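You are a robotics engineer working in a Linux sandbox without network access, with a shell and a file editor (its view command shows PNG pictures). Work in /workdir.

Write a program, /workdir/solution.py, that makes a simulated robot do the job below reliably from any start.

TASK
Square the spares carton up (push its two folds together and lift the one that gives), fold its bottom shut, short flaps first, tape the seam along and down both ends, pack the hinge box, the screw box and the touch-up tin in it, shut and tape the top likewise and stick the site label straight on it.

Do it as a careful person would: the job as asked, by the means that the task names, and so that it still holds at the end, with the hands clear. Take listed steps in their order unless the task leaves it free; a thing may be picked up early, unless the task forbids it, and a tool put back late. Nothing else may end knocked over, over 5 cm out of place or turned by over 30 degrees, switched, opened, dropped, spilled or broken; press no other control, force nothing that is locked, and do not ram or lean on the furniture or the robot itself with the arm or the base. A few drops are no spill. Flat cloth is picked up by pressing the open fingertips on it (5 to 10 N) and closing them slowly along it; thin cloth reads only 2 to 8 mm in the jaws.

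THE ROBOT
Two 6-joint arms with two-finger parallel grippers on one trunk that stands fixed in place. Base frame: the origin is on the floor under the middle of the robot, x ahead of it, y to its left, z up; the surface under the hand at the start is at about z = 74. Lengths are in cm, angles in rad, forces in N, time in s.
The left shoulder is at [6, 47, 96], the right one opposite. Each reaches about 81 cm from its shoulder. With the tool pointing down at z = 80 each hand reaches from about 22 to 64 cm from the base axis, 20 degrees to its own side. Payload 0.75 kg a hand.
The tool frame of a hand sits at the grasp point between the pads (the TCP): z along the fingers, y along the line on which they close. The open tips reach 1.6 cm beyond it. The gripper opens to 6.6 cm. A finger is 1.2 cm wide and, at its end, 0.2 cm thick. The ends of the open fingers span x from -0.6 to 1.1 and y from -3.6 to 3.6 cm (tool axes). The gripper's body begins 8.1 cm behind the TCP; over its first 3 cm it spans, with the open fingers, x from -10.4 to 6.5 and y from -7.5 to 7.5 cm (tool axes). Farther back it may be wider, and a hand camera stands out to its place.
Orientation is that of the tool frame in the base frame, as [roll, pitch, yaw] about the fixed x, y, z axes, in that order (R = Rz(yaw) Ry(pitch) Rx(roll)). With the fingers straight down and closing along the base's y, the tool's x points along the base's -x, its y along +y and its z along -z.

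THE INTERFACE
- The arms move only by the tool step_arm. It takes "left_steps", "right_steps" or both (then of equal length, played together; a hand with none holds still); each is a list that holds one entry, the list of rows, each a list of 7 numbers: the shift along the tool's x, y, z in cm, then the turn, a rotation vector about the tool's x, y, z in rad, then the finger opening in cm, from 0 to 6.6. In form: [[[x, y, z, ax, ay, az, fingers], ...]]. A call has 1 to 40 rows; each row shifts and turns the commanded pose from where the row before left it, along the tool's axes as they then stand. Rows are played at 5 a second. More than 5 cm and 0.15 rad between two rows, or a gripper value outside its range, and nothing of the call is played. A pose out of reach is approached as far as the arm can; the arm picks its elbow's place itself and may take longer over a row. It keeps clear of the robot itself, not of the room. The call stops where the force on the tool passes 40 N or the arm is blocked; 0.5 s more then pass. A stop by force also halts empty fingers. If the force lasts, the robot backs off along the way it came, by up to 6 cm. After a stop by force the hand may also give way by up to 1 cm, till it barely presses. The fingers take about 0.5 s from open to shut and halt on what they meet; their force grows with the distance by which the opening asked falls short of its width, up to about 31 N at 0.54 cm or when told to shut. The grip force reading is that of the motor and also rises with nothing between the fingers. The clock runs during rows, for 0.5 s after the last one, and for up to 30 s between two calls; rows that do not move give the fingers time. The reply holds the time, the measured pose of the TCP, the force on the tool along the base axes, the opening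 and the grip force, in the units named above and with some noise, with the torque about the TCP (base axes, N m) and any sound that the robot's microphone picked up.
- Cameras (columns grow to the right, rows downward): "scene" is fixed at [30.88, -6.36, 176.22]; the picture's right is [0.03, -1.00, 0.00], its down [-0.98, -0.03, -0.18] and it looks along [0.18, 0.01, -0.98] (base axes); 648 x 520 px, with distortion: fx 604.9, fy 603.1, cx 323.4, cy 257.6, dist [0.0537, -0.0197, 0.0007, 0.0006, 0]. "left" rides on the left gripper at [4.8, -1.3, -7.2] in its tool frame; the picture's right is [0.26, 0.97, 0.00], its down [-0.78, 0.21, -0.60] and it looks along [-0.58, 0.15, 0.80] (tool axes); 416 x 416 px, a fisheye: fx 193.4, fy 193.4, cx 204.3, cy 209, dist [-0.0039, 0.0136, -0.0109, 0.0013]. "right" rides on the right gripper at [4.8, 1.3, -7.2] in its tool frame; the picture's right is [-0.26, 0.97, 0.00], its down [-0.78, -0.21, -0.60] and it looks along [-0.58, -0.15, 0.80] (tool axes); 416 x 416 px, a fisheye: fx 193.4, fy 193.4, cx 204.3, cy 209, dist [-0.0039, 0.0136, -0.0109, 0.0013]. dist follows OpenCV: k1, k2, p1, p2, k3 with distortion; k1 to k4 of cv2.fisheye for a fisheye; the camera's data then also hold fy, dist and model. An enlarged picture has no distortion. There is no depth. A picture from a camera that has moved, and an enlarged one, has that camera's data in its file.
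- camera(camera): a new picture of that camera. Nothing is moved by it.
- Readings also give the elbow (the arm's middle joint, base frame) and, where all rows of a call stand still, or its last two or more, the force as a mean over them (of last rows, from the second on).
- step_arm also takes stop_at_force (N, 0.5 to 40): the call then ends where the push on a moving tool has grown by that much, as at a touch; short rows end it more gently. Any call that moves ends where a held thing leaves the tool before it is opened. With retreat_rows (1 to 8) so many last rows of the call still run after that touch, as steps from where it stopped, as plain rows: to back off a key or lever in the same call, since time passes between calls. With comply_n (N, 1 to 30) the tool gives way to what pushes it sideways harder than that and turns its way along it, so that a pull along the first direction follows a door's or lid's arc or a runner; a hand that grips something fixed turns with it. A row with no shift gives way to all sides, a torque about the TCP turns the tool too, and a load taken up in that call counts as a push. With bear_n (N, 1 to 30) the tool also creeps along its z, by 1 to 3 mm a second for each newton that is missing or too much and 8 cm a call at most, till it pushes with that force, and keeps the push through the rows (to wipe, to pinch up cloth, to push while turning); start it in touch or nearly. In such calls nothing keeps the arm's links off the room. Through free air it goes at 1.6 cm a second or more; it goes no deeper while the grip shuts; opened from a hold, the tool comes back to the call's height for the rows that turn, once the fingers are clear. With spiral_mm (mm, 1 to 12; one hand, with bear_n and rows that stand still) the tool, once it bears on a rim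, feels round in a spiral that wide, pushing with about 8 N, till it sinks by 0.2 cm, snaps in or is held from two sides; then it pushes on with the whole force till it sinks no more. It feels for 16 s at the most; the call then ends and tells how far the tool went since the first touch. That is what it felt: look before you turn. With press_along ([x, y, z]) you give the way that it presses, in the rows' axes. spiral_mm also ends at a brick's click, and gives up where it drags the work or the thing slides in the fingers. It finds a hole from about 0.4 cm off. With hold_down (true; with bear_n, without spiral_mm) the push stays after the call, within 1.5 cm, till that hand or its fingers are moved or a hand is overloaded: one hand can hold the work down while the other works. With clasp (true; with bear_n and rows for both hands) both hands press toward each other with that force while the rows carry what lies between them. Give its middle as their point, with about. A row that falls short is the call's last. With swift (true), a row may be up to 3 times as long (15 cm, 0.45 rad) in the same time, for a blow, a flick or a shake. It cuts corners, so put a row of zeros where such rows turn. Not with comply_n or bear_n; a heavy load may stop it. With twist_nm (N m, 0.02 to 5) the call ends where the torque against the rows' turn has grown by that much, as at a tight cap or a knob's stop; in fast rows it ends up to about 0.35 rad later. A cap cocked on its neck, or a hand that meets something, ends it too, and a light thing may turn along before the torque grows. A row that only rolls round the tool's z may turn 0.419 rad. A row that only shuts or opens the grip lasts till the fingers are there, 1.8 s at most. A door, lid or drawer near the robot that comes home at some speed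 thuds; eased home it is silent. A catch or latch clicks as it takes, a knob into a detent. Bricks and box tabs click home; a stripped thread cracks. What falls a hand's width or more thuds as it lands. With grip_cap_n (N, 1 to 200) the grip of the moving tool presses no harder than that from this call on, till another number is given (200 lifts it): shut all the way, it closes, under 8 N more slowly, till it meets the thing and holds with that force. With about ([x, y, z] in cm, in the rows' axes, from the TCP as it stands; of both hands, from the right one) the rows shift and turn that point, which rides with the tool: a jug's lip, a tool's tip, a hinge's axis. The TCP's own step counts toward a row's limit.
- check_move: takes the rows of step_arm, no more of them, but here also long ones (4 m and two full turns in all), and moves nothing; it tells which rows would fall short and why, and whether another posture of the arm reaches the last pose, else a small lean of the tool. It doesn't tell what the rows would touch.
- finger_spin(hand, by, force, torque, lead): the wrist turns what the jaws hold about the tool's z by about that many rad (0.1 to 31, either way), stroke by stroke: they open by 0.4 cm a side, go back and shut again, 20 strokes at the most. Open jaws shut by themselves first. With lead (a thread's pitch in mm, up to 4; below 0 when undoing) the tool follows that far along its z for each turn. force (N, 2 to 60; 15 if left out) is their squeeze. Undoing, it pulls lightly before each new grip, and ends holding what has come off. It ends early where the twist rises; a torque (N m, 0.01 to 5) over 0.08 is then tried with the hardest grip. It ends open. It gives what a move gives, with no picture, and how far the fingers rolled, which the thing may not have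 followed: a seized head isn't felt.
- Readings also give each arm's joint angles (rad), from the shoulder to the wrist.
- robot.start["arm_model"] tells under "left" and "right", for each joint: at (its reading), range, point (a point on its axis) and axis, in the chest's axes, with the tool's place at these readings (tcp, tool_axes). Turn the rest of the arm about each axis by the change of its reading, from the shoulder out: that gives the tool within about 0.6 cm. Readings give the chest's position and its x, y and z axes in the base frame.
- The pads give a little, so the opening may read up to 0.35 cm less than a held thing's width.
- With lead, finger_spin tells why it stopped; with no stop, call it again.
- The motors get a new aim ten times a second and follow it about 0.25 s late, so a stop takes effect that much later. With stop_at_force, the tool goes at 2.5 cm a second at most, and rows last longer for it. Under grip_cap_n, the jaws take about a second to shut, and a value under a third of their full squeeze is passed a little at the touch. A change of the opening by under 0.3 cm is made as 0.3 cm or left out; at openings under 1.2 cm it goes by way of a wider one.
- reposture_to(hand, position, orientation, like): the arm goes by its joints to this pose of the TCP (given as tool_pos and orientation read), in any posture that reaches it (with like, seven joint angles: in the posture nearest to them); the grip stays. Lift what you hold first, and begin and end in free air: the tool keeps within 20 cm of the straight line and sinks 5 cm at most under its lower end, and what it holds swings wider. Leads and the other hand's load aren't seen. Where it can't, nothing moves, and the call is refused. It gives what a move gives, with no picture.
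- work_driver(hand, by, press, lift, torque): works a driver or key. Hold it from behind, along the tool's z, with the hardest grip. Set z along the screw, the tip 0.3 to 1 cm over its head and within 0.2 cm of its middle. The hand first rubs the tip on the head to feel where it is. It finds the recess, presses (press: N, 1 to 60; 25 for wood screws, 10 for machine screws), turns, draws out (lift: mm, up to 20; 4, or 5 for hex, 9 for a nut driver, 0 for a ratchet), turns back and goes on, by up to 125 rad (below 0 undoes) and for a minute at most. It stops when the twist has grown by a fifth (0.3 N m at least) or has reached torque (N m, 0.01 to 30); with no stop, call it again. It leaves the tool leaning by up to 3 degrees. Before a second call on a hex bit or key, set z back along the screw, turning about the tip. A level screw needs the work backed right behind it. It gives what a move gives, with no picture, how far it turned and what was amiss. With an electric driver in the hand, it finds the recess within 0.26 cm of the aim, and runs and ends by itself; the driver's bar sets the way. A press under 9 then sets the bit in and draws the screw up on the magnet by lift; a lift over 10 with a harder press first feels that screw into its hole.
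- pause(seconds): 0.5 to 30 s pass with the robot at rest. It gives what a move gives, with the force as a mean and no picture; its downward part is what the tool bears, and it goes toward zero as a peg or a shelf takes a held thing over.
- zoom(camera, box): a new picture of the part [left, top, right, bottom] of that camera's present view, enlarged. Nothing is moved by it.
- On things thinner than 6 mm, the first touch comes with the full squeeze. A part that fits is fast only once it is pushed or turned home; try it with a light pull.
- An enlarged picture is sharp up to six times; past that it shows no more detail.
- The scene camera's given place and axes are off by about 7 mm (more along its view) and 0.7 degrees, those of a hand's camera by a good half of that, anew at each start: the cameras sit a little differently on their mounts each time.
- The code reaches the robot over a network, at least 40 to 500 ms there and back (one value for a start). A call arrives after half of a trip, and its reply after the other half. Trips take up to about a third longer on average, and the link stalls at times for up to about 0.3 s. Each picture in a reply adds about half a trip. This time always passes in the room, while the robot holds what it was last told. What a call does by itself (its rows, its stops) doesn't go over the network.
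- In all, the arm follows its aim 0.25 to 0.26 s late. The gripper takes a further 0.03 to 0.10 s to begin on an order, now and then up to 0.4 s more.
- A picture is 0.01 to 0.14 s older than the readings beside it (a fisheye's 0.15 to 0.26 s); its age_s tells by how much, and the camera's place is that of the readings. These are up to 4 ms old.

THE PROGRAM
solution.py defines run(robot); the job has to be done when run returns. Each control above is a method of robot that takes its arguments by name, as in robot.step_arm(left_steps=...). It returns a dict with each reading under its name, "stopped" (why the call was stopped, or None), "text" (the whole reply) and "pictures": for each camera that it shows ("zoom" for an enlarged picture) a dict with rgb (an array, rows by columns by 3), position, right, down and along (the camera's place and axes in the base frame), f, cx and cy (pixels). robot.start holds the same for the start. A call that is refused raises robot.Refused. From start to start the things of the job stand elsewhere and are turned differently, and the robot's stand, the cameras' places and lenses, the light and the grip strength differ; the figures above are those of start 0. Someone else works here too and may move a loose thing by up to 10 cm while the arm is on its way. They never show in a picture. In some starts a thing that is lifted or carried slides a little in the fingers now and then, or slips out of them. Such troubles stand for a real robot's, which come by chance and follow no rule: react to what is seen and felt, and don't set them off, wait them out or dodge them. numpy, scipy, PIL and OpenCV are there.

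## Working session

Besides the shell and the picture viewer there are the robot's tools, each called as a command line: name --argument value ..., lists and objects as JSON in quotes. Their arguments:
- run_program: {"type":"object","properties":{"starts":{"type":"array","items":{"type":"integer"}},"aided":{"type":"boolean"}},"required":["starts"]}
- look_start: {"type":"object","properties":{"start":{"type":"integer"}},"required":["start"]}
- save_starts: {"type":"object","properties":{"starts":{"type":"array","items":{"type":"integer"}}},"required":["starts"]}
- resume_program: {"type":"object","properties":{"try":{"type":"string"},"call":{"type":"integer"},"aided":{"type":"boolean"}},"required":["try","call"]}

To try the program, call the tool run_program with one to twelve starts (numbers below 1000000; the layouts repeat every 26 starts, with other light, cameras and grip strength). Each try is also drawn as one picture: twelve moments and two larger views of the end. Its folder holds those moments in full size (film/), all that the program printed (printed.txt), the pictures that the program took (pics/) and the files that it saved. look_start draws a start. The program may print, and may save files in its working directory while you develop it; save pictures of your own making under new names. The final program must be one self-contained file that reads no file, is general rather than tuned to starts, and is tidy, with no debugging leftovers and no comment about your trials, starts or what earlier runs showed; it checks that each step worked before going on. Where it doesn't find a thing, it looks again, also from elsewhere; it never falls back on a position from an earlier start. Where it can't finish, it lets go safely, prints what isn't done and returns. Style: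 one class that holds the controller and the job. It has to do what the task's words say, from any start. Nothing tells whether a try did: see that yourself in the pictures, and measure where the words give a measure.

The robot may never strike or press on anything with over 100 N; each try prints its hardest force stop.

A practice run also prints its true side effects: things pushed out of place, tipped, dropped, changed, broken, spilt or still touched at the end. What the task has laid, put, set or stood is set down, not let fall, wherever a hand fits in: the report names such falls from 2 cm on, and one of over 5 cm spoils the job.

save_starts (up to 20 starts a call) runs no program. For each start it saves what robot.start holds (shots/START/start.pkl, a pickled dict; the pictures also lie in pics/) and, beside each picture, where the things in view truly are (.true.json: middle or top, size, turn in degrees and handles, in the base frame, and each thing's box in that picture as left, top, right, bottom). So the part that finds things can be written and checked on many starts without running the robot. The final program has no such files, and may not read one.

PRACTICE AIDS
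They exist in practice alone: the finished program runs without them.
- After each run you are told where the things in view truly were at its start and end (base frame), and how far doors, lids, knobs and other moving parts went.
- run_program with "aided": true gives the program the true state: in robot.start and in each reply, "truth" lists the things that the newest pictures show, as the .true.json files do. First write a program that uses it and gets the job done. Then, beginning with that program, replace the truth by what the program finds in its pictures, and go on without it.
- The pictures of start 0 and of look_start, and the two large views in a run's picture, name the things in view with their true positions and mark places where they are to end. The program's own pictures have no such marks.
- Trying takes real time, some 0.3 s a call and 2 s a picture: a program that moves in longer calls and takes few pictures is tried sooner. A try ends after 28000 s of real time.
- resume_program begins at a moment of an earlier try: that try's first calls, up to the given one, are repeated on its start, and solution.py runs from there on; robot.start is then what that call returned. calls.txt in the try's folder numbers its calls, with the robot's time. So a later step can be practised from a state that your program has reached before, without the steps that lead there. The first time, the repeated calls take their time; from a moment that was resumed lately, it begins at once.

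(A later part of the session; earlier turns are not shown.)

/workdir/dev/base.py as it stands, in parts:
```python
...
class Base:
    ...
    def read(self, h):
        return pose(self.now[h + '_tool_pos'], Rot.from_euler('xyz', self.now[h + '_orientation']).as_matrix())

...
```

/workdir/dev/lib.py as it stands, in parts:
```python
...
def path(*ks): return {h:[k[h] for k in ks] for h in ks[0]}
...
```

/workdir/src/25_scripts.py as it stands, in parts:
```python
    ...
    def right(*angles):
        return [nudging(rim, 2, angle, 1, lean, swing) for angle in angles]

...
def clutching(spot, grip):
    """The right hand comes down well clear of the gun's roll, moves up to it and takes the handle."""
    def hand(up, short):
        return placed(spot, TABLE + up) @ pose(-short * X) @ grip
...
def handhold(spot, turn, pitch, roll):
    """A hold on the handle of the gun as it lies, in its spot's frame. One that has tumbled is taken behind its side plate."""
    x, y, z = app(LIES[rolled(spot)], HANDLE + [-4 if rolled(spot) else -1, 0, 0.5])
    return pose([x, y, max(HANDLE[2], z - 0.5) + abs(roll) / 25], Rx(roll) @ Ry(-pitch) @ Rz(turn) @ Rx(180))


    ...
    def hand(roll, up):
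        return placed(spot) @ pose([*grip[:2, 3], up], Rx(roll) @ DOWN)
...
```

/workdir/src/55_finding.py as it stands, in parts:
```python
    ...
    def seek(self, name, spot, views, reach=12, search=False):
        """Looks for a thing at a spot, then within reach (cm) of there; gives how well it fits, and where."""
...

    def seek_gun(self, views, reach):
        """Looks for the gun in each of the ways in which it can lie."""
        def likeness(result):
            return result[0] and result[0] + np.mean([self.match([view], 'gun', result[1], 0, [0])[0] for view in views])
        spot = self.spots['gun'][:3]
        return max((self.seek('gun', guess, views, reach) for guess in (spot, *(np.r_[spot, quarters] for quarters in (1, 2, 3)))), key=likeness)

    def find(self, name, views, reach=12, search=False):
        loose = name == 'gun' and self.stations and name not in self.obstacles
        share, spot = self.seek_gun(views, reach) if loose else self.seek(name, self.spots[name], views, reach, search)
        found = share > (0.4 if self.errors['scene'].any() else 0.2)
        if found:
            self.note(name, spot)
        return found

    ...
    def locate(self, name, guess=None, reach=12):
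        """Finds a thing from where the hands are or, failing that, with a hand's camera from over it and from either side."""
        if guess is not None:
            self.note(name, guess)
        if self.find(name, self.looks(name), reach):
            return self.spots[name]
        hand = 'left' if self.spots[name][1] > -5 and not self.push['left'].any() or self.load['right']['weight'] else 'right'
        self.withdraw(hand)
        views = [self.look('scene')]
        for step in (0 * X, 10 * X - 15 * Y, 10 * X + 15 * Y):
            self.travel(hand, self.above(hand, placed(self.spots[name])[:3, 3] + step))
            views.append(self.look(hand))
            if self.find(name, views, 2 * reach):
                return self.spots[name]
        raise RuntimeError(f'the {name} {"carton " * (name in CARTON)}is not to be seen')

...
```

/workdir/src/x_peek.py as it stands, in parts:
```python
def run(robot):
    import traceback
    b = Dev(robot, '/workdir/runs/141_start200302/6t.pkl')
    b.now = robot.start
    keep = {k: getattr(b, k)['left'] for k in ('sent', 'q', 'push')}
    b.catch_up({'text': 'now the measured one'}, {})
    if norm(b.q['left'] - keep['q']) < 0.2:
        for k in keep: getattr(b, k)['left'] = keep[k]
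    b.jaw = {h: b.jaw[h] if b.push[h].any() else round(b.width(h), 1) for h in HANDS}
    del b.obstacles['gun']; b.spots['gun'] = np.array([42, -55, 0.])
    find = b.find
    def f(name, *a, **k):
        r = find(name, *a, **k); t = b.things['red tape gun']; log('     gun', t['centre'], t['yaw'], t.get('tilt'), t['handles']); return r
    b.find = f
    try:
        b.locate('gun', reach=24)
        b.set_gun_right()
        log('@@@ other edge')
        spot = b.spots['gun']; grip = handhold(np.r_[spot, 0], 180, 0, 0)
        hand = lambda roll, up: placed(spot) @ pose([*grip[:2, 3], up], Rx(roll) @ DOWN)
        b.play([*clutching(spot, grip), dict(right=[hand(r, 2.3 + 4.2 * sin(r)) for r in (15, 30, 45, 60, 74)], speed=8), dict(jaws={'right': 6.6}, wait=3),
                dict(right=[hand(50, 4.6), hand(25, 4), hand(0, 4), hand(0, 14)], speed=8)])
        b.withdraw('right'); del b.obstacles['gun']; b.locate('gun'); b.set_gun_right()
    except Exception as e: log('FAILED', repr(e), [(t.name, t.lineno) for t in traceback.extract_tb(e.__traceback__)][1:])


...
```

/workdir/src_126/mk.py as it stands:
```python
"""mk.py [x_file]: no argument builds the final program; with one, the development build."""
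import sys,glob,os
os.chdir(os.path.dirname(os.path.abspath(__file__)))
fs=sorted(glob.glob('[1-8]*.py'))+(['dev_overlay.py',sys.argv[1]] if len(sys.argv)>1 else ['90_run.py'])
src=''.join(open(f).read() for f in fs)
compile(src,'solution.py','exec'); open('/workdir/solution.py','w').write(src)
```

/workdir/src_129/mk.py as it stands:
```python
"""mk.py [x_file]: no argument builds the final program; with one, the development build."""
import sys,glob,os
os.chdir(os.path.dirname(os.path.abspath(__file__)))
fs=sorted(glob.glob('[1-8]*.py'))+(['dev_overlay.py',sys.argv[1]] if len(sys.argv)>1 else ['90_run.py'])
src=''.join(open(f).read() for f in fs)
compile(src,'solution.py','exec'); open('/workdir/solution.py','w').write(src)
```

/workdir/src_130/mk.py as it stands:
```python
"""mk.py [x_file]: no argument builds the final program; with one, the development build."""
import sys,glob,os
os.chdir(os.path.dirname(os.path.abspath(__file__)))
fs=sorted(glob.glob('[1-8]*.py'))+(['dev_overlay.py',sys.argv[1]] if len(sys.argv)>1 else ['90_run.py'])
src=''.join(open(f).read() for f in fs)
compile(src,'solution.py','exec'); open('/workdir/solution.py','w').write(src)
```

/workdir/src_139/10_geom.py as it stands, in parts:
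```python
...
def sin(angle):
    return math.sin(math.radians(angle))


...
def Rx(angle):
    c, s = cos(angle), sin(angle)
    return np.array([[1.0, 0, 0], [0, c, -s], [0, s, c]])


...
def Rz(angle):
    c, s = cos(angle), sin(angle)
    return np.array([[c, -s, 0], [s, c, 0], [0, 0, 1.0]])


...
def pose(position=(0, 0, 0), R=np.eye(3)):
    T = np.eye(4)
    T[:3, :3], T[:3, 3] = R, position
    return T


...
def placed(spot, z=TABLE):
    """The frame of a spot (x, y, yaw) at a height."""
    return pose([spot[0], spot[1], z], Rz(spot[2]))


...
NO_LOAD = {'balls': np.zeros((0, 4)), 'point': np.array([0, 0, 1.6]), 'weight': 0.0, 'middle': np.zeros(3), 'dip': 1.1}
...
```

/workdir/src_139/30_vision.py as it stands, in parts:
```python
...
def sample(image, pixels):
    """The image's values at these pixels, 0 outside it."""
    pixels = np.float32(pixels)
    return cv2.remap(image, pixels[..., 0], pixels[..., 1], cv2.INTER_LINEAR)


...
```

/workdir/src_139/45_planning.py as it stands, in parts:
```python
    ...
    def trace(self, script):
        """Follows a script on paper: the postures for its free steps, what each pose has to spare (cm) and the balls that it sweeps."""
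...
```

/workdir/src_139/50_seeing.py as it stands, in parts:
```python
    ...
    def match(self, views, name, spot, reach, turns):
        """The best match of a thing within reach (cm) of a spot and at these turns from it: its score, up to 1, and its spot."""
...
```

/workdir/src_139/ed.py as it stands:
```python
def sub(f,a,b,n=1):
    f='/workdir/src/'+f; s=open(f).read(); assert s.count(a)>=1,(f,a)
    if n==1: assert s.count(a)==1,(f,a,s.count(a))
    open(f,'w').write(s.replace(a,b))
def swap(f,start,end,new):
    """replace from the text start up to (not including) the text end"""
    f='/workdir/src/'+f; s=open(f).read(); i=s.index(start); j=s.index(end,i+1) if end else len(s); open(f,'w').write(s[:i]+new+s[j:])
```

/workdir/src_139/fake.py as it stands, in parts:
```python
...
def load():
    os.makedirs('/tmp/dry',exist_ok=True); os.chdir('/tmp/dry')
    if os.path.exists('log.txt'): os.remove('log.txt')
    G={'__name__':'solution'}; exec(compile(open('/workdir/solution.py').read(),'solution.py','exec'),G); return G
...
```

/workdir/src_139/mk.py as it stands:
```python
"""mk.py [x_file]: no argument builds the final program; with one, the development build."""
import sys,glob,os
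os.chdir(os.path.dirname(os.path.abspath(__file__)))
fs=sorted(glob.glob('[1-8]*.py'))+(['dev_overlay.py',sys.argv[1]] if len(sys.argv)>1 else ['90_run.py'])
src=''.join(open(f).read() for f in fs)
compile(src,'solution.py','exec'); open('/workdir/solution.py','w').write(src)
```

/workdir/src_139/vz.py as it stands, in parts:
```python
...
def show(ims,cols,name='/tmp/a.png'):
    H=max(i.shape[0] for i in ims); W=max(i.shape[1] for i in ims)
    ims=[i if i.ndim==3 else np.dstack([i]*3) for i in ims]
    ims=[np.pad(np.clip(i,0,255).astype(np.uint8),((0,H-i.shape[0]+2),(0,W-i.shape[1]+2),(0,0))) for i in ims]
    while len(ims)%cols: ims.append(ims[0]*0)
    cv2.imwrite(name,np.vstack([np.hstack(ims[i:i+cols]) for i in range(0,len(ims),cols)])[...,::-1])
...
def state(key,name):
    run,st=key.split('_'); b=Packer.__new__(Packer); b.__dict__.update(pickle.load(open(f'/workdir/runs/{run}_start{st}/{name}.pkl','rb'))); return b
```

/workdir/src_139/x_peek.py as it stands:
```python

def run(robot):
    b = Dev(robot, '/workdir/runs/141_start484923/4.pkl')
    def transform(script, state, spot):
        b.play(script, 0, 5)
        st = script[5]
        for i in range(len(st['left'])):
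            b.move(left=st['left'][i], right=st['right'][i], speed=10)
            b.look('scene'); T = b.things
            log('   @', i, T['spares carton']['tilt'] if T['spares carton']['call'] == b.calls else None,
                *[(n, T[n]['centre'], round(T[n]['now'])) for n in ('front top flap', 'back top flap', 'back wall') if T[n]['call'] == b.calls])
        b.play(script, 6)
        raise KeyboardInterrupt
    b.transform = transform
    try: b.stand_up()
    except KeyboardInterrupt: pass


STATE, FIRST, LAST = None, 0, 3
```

```bash
cd /workdir/src; grep "NOTE 225" ../runs/150_start200302/log.txt; cat > /tmp/t5.py <<'EOF'
import sys; sys.path.insert(0,'/tmp')
from t3 import *
ims=[]
for key,c,xy in (('110_134',218,(47.4,-48.9)),('126_30288',378,(45.6,-48)),('150_200302',170,(42,-55)),('150_200302',190,(55,-45)),('150_200302',197,(55,-45)),('148_200302',170,(47,-49)),('148_200302',190,(55,-45)),('148_200302',204,(55,-45)),('148_200302',210,(55,-45))):
    run,st=key.split('_'); fs=[int(f.split('/')[-1][:4]) for f in sorted(glob.glob(f'/workdir/runs/{run}_start{st}/dump/*right.pkl')) if int(f.split('/')[-1][:4])>c+2]
    if not fs: print(key,'none'); continue
    L=[load(key,fs[0]),load(key,fs[0]+1)]; b=L[0][0]; vs=[l[1] for l in L]; b.errors['known']=np.zeros(6)
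    out=[]
    for side in range(4):
        sh,sp=b.seek('gun',np.r_[xy,0,side][:3+bool(side)].astype(float),vs,24)
        out.append((round(float(sh),2),*[round(b.match([v],'gun',sp,0,[0])[0],2) for v in vs]))
    print(key,out)
    if run<'130': ims+=[v['picture']['rgb'][-416:,-416:] for v in vs]
show(ims,4)
EOF
python3 /tmp/t5.py
```

```text
  NOTE 225 right hand out of reach, approached as far as the arm can: row 1 (row 1: the arm can't take that pose from this posture; short by 0.0 cm and 0.07 rad)
110_134 [(0.36, 0.57, 0.09), (0.37, 0.11, -0.06), (0.55, 0.31, 0.06), (0.16, 0.23, 0.12)]
126_30288 [(0.16, 0.12, 0.01), (0.7, 0.19, 0.0), (0.18, 0.11, 0.0), (0.0, -0.0, 0.0)]
150_200302 [(0.35, 0.33, -0.0), (0.6, 0.49, -0.0), (0.35, 0.15, 0.0), (0.8, 0.68, -0.0)]
150_200302 [(0.16, 0.15, 0.16), (0.65, 0.56, 0.74), (0.42, 0.12, 0.26), (0.92, 0.62, 0.8)]
150_200302 [(0.86, 0.35, 0.48), (0.63, 0.42, 0.07), (0.55, -0.01, 0.34), (0.46, 0.03, 0.11)]
148_200302 [(0.21, 0.15, 0.15), (0.4, 0.26, -0.1), (0.75, 0.55, 0.3), (0.41, 0.33, 0.03)]
148_200302 [(0.22, 0.06, 0.27), (0.35, 0.28, 0.16), (0.66, 0.32, 0.78), (0.34, 0.13, 0.23)]
148_200302 [(0.11, 0.11, 0.13), (0.82, 0.37, 0.7), (0.14, 0.13, 0.16), (0.96, 0.53, 0.82)]
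148_200302 [(0.34, 0.13, 0.16), (0.68, 0.45, 0.62), (0.29, 0.06, 0.07), (0.98, 0.53, 0.71)]
```

View /tmp/a.png

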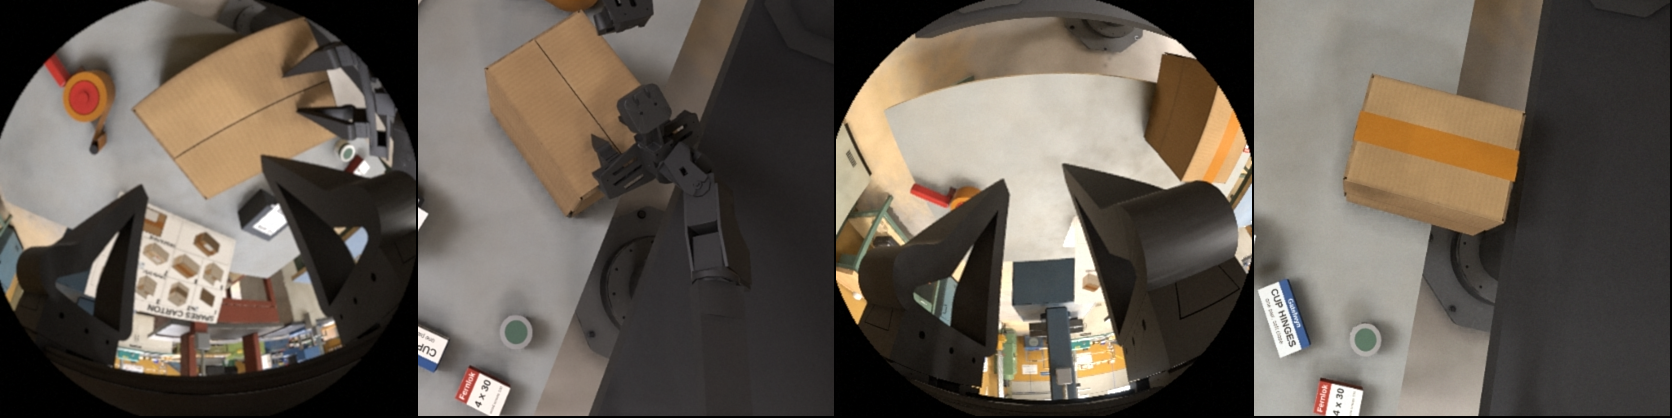

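```bash
cd /workdir/src; cat > /tmp/e3.py <<'EOF'
from ed import *
swap('55_finding.py', "    def seek_gun(self", "    def find(self", '''    def seek_gun(self, views, reach):
        """Looks for the gun in each of the ways in which it can lie; its handle's outline fits several, so its colours count as well."""
        def rated(guess):
            share, found = self.seek('gun', guess, views, reach)
            return math.sqrt(share * max(0, *(self.match([view], 'gun', found, 0, [0])[0] for view in views))), found
        spot = self.spots['gun'][:3]
        return max(map(rated, [spot, *(np.r_[spot, quarters] for quarters in (1, 2, 3))]), key=lambda pair: pair[0])

''')
sub('55_finding.py', "placed(self.spots[name])[:3, 3] + step))\n", "placed(self.spots[name])[:3, 3] + step), 6.6 if self.load[hand] is NO_LOAD else None)\n")
EOF
PYTHONPATH=. python3 /tmp/e3.py; sed -i "s/np.array(\[42, -55, 0.\])/np.array([57, -47, 0.])/; s/handhold(np.r_\[spot, 0\], 180, 0, 0)/handhold(spot, 0, 0, 0)/; s/Rx(roll) @ DOWN)/Rz(-roll \/ 4) @ Rx(180 + roll))/" x_peek.py; python3 mk.py x_peek.py; sed -n 273,277p ../runs/150_start200302/calls.txt; cat > /tmp/t6.py <<'EOF'
exec(open('/workdir/src/vz.py').read())
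b=state('141_200302','6t'); spot=np.array([57,-47,-2.])
for turn in (0,180):
  for tw in (-.25,0,.25):
    grip=handhold(spot,turn,0,0); hand = lambda roll, up: placed(spot) @ pose([*grip[:2, 3], up], Rz(tw*roll)@Rx(roll) @ grip[:3,:3])
    print(turn,tw,min(b.trace([*clutching(spot,grip),dict(right=[hand(r, 2.3 + 4.2 * sin(r)) for r in (15, 30, 45, 60, 74)])])[1]))
EOF
python3 /tmp/t6.py
```

```text
273 581.5 s step_arm
274 584.5 s step_arm
275 584.6 s camera
276 584.9 s camera
277 591.7 s step_arm
0 -0.25 -25.112927231941928
0 0 -22.363772627041957
0 0.25 -21.242467462432536
180 -0.25 7.026645545211194
180 0 5.183094378447955
180 0.25 0.8690268441266358
```

```bash
cd /workdir/src; sed -i "s/handhold(spot, 0, 0, 0)/handhold(spot, 180, 0, 0)/; s/2.3 + 4.2 \* sin(r)) for r in (15, 30, 45, 60, 74)/2.3 + 4.4 * sin(r)) for r in (15, 30, 45, 60, 72)/" x_peek.py; python3 mk.py x_peek.py
```

```text
(no output)
```

resume_program --try "150_start200302" --call 274 --aided true

```text
start 200302: the program ran to its end; ended at 585 s after 2 calls; force stops 0; side effects: none; picture: runs/151_start200302/film.png
truly, at the start (base frame, cm): spares carton middle [45.5, -7.0, 74.2], turned -79.0 degrees; hinge box middle [51.6, 26.9, 75.8], turned 124.0 degrees; spares carton inside top [41.1, -7.9, 82.8], turned -79.0 degrees; screw box middle [42.2, 13.2, 75.9], turned -167.0 degrees; touch-up tin middle [37.6, 27.2, 76.0], turned -78.0 degrees; site label middle [64.6, 18.8, 81.5], turned -90.0 degrees; spares carton left bottom flap middle [36.0, -5.3, 74.9], turned to 0.0 degrees (shut 90.0, open 0.0); spares carton front bottom flap middle [36.3, -8.8, 74.2], turned to 0.0 degrees (shut 90.0, open 0.0); spares carton left wall middle [44.8, -3.5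, 74.9], turned to 2.0 degrees (shut 90.0, open 0.0); spares carton back bottom flap middle [39.7, -25.5, 75.2], turned to 0.0 degrees (shut 90.0, open 0.0); label feeder middle [67.2, 18.8, 77.7], turned -90.0 degrees; spares carton back wall middle [48.9, -23.6, 75.2], turned to 178.0 degrees (shut 90.0, open 0.0); spares carton left top flap middle [53.6, -1.8, 74.9], turned to 0.0 degrees (shut 90.0, open 0.0); spares carton front top flap middle [54.7, -5.1, 74.2], turned to 0.0 degrees (shut 90.0, open 0.0)
truly, at the end (base frame, cm): spares carton middle [33.0, -18.4, 87.6], turned -32.0 degrees; hinge box middle [51.6, 26.9, 75.8], turned 124.0 degrees; spares carton inside top [37.5, -11.0, 92.1], turned -32.0 degrees; screw box middle [39.6, 37.3, 75.9], turned -89.0 degrees; touch-up tin middle [37.6, 27.2, 76.0], turned -78.0 degrees; site label middle [64.6, 18.8, 81.5], turned -90.0 degrees; spares carton front bottom flap middle [35.2, -14.7, 92.7], turned to 90.2 degrees (shut 90.0, open 0.0); spares carton right bottom flap middle [44.5, -15.1, 92.3], turned to 90.0 degrees (shut 90.0, open 0.0); spares carton right wall middle [48.1, -17.5, 87.6], turned to 88.1 degrees (shut 90.0, open 0.0); spares carton left bottom flap middle [31.0, -7.1, 92.3], turned to 90.0 degrees (shut 90.0, open 0.0); spares carton back bottom flap middle [40.3, -7.6, 92.7], turned to 90.3 degrees (shut 90.0, open 0.0); spares carton front top flap middle [33.0, -18.4, 78.3], turned to -0.3 degrees (shut 90.0, open 0.0); spares carton left wall middle [27.4, -4.7, 87.6], turned to 88.1 degrees (shut 90.0, open 0.0); red tape gun middle [57.1, -47.0, 76.9], turned -2.0 degrees
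truly, parts that move: spares carton left bottom flap turns from 90 (shut) to 0 (open) degrees: 0 at the start, 0 to 90 on the way, 90 at the end; spares carton front bottom flap turns from 90 (shut) to 0 (open) degrees: 0 at the start, 0 to 90.2 on the way, 90.2 at the end; spares carton left wall turns from 90 (shut) to 0 (open) degrees: 2 at the start, 2 to 88.1 on the way, 88.1 at the end; spares carton back bottom flap turns from 90 (shut) to 0 (open) degrees: 0 at the start, 0 to 90.3 on the way, 90.3 at the end; spares carton back wall turns from 90 (shut) to 0 (open) degrees: 178 at the start, 91.9 to 178 on the way, 91.9 at the end; spares carton left top flap turns from 90 (shut) to 0 (open) degrees: 0 at the start, 0 to 0 on the way, 0 at the end; spares carton front top flap turns from 90 (shut) to 0 (open) degrees: 0 at the start, -0.3 to 0 on the way, -0.3 at the end; spares carton right bottom flap turns from 90 (shut) to 0 (open) degrees: 90 at the start, 90 to 90 on the way, 90 at the end
```

```bash
cd /workdir; cut -c1-200 runs/151_start200302/log.txt | grep -v "tight\|slide_gun:" | sed -n 1,50p
```

```text
  find gun  share [0.91 0.62 0.7  0.21 0.46 0.   0.37] [ 56.9 -47.1  -1.5] true [ 57.1 -47.   -2. ]
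     gun [57.1, -47.0, 76.9] -2.0 0 [[47.7, -48.4, 76.9]]
@@@ other edge
FAILED RuntimeError('the work is out of reach') [('play', 2459), ('play', 1468)]
```

```bash
cd /workdir/src; ls; cat st.sh; cat dryall.sh; cat mk.py; wc -l *.py | tail -40
```

```text
10_geom.py
20_shapes.py
25_scripts.py
30_vision.py
40_motion.py
45_planning.py
50_seeing.py
55_finding.py
60_job.py
90_run.py
dev_overlay.py
dry.py
dryall.sh
ed.py
ev.py
fake.py
gv.py
mc.py
mc.sh
mcs.sh
mk.py
pl.py
st.sh
vz.py
x_collect.py
x_crease.py
x_cut.py
x_flip.py
x_job.py
x_label.py
x_lever.py
x_near.py
x_peek.py
x_tape.py
#!/bin/bash
# st.sh RUN_DIR|- STATE_NAME FIRST LAST : build the dev program resuming from a saved state
cd /workdir/src; s=None; [ "$1" != - ] && s="'/workdir/runs/$1/$2.pkl'" && grep "^== $2 " ../runs/$1/log.txt
sed -i "s|^STATE, FIRST, LAST = .*|STATE, FIRST, LAST = $s, $3, $4|" x_job.py; python3 mk.py x_job.py
#!/bin/bash
cd /workdir/src; export OMP_NUM_THREADS=1; a=(); b=(); n=0
for i in ${@:-$(seq 0 25)}; do ((n++%2)) && b+=($i) || a+=($i); done
timeout 560 python3 dry.py ${a[@]} >/tmp/o1 2>&1 & timeout 560 python3 dry.py ${b[@]} >/tmp/o2 2>&1; wait
cat /tmp/o1 /tmp/o2 | awk '/^[0-9]+ [0-9]+ s cpu/{h=$1; n++; next} {if(h!=""){printf "\n%s:",h; h=""}; printf "%s",$0} END{print "\n" n " run"}' | sed -e 's/  */ /g' -e 's/tight //g' -e 's/:[0-9][0-9]* / /g' | cut -c1-${W:-300}
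"""mk.py [x_file]: no argument builds the final program; with one, the development build."""
import sys,glob,os
os.chdir(os.path.dirname(os.path.abspath(__file__)))
fs=sorted(glob.glob('[1-8]*.py'))+(['dev_overlay.py',sys.argv[1]] if len(sys.argv)>1 else ['90_run.py'])
src=''.join(open(f).read() for f in fs)
compile(src,'solution.py','exec'); open('/workdir/solution.py','w').write(src)
   241 10_geom.py
   130 20_shapes.py
   598 25_scripts.py
   180 30_vision.py
   242 40_motion.py
    95 45_planning.py
   136 50_seeing.py
   167 55_finding.py
   604 60_job.py
     4 90_run.py
   234 dev_overlay.py
    40 dry.py
     7 ed.py
    20 ev.py
    44 fake.py
    17 gv.py
    61 mc.py
     6 mk.py
    34 pl.py
    42 vz.py
    52 x_collect.py
    20 x_crease.py
    35 x_cut.py
    17 x_flip.py
    23 x_job.py
    16 x_label.py
    49 x_lever.py
    41 x_near.py
    29 x_peek.py
    32 x_tape.py
  3216 total
```

```bash
cd /workdir/src; ./st.sh - - 0 99; ./dryall.sh; python3 mk.py; cp ../solution.py ../final_152.py; wc ../solution.py; awk 'length>120' ../solution.py | wc -l; python3 -m pyflakes ../solution.py 2>&1 | head
```

```text
26 run
  2397  16119 131441 ../solution.py
175
python3.13: No module named pyflakes
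```

```bash
cd /workdir; awk '{print length}' solution.py | sort -n | tail -5; cat > /tmp/unused.py <<'E'
import ast,re,sys
s=open('/workdir/solution.py').read(); t=ast.parse(s)
names=[]
for n in ast.walk(t):
    if isinstance(n,(ast.FunctionDef,ast.ClassDef)): names.append(n.name)
for n in t.body:
    if isinstance(n,ast.Assign):
        for x in ast.walk(n):
            if isinstance(x,ast.Name) and isinstance(x.ctx,ast.Store): names.append(x.id)
    if isinstance(n,(ast.Import,ast.ImportFrom)):
        for a in n.names: names.append(a.asname or a.name)
for k in set(names):
    if len(re.findall(r'\b'+k+r'\b',s))<2: print('unused',k)
# unused locals
for f in ast.walk(t):
    if isinstance(f,ast.FunctionDef):
        st={x.id for x in ast.walk(f) if isinstance(x,ast.Name) and isinstance(x.ctx,ast.Store)}|{a.arg for a in f.args.args}
        ld={x.id for x in ast.walk(f) if isinstance(x,ast.Name) and isinstance(x.ctx,ast.Load)}
        d=[k for k in st-ld if k not in('_','self')]
        if d: print(f.name,d)
E
python3 /tmp/unused.py; grep -n -i -E "trial|run [0-9]|start [0-9]|debug|open\(|pickle" solution.py
```

```text
156
156
157
158
160
unused __init__
```

```bash
cd /workdir; python3 - <<'E'
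import random
random.seed(20270104)
used_layouts=[n%26 for n in [194048,283229,739816,701233,200578,97905,605608,469889,133086,118995,580262,673577, 237038,484923,200302,668615,120510,412778,624524,509840,679596,392456,116857,91149]]
print(sorted(used_layouts))
s=random.sample(range(1000,1000000),12); print(s,[n%26 for n in s])
E
```

```text
[0, 2, 4, 6, 8, 10, 11, 12, 12, 13, 13, 14, 15, 16, 17, 18, 19, 19, 20, 21, 22, 23, 24, 25]
[729876, 78964, 585385, 494111, 215265, 813443, 375139, 77319, 608238, 762454, 411101, 807378] [4, 2, 21, 7, 11, 7, 11, 21, 20, 4, 15, 0]
```

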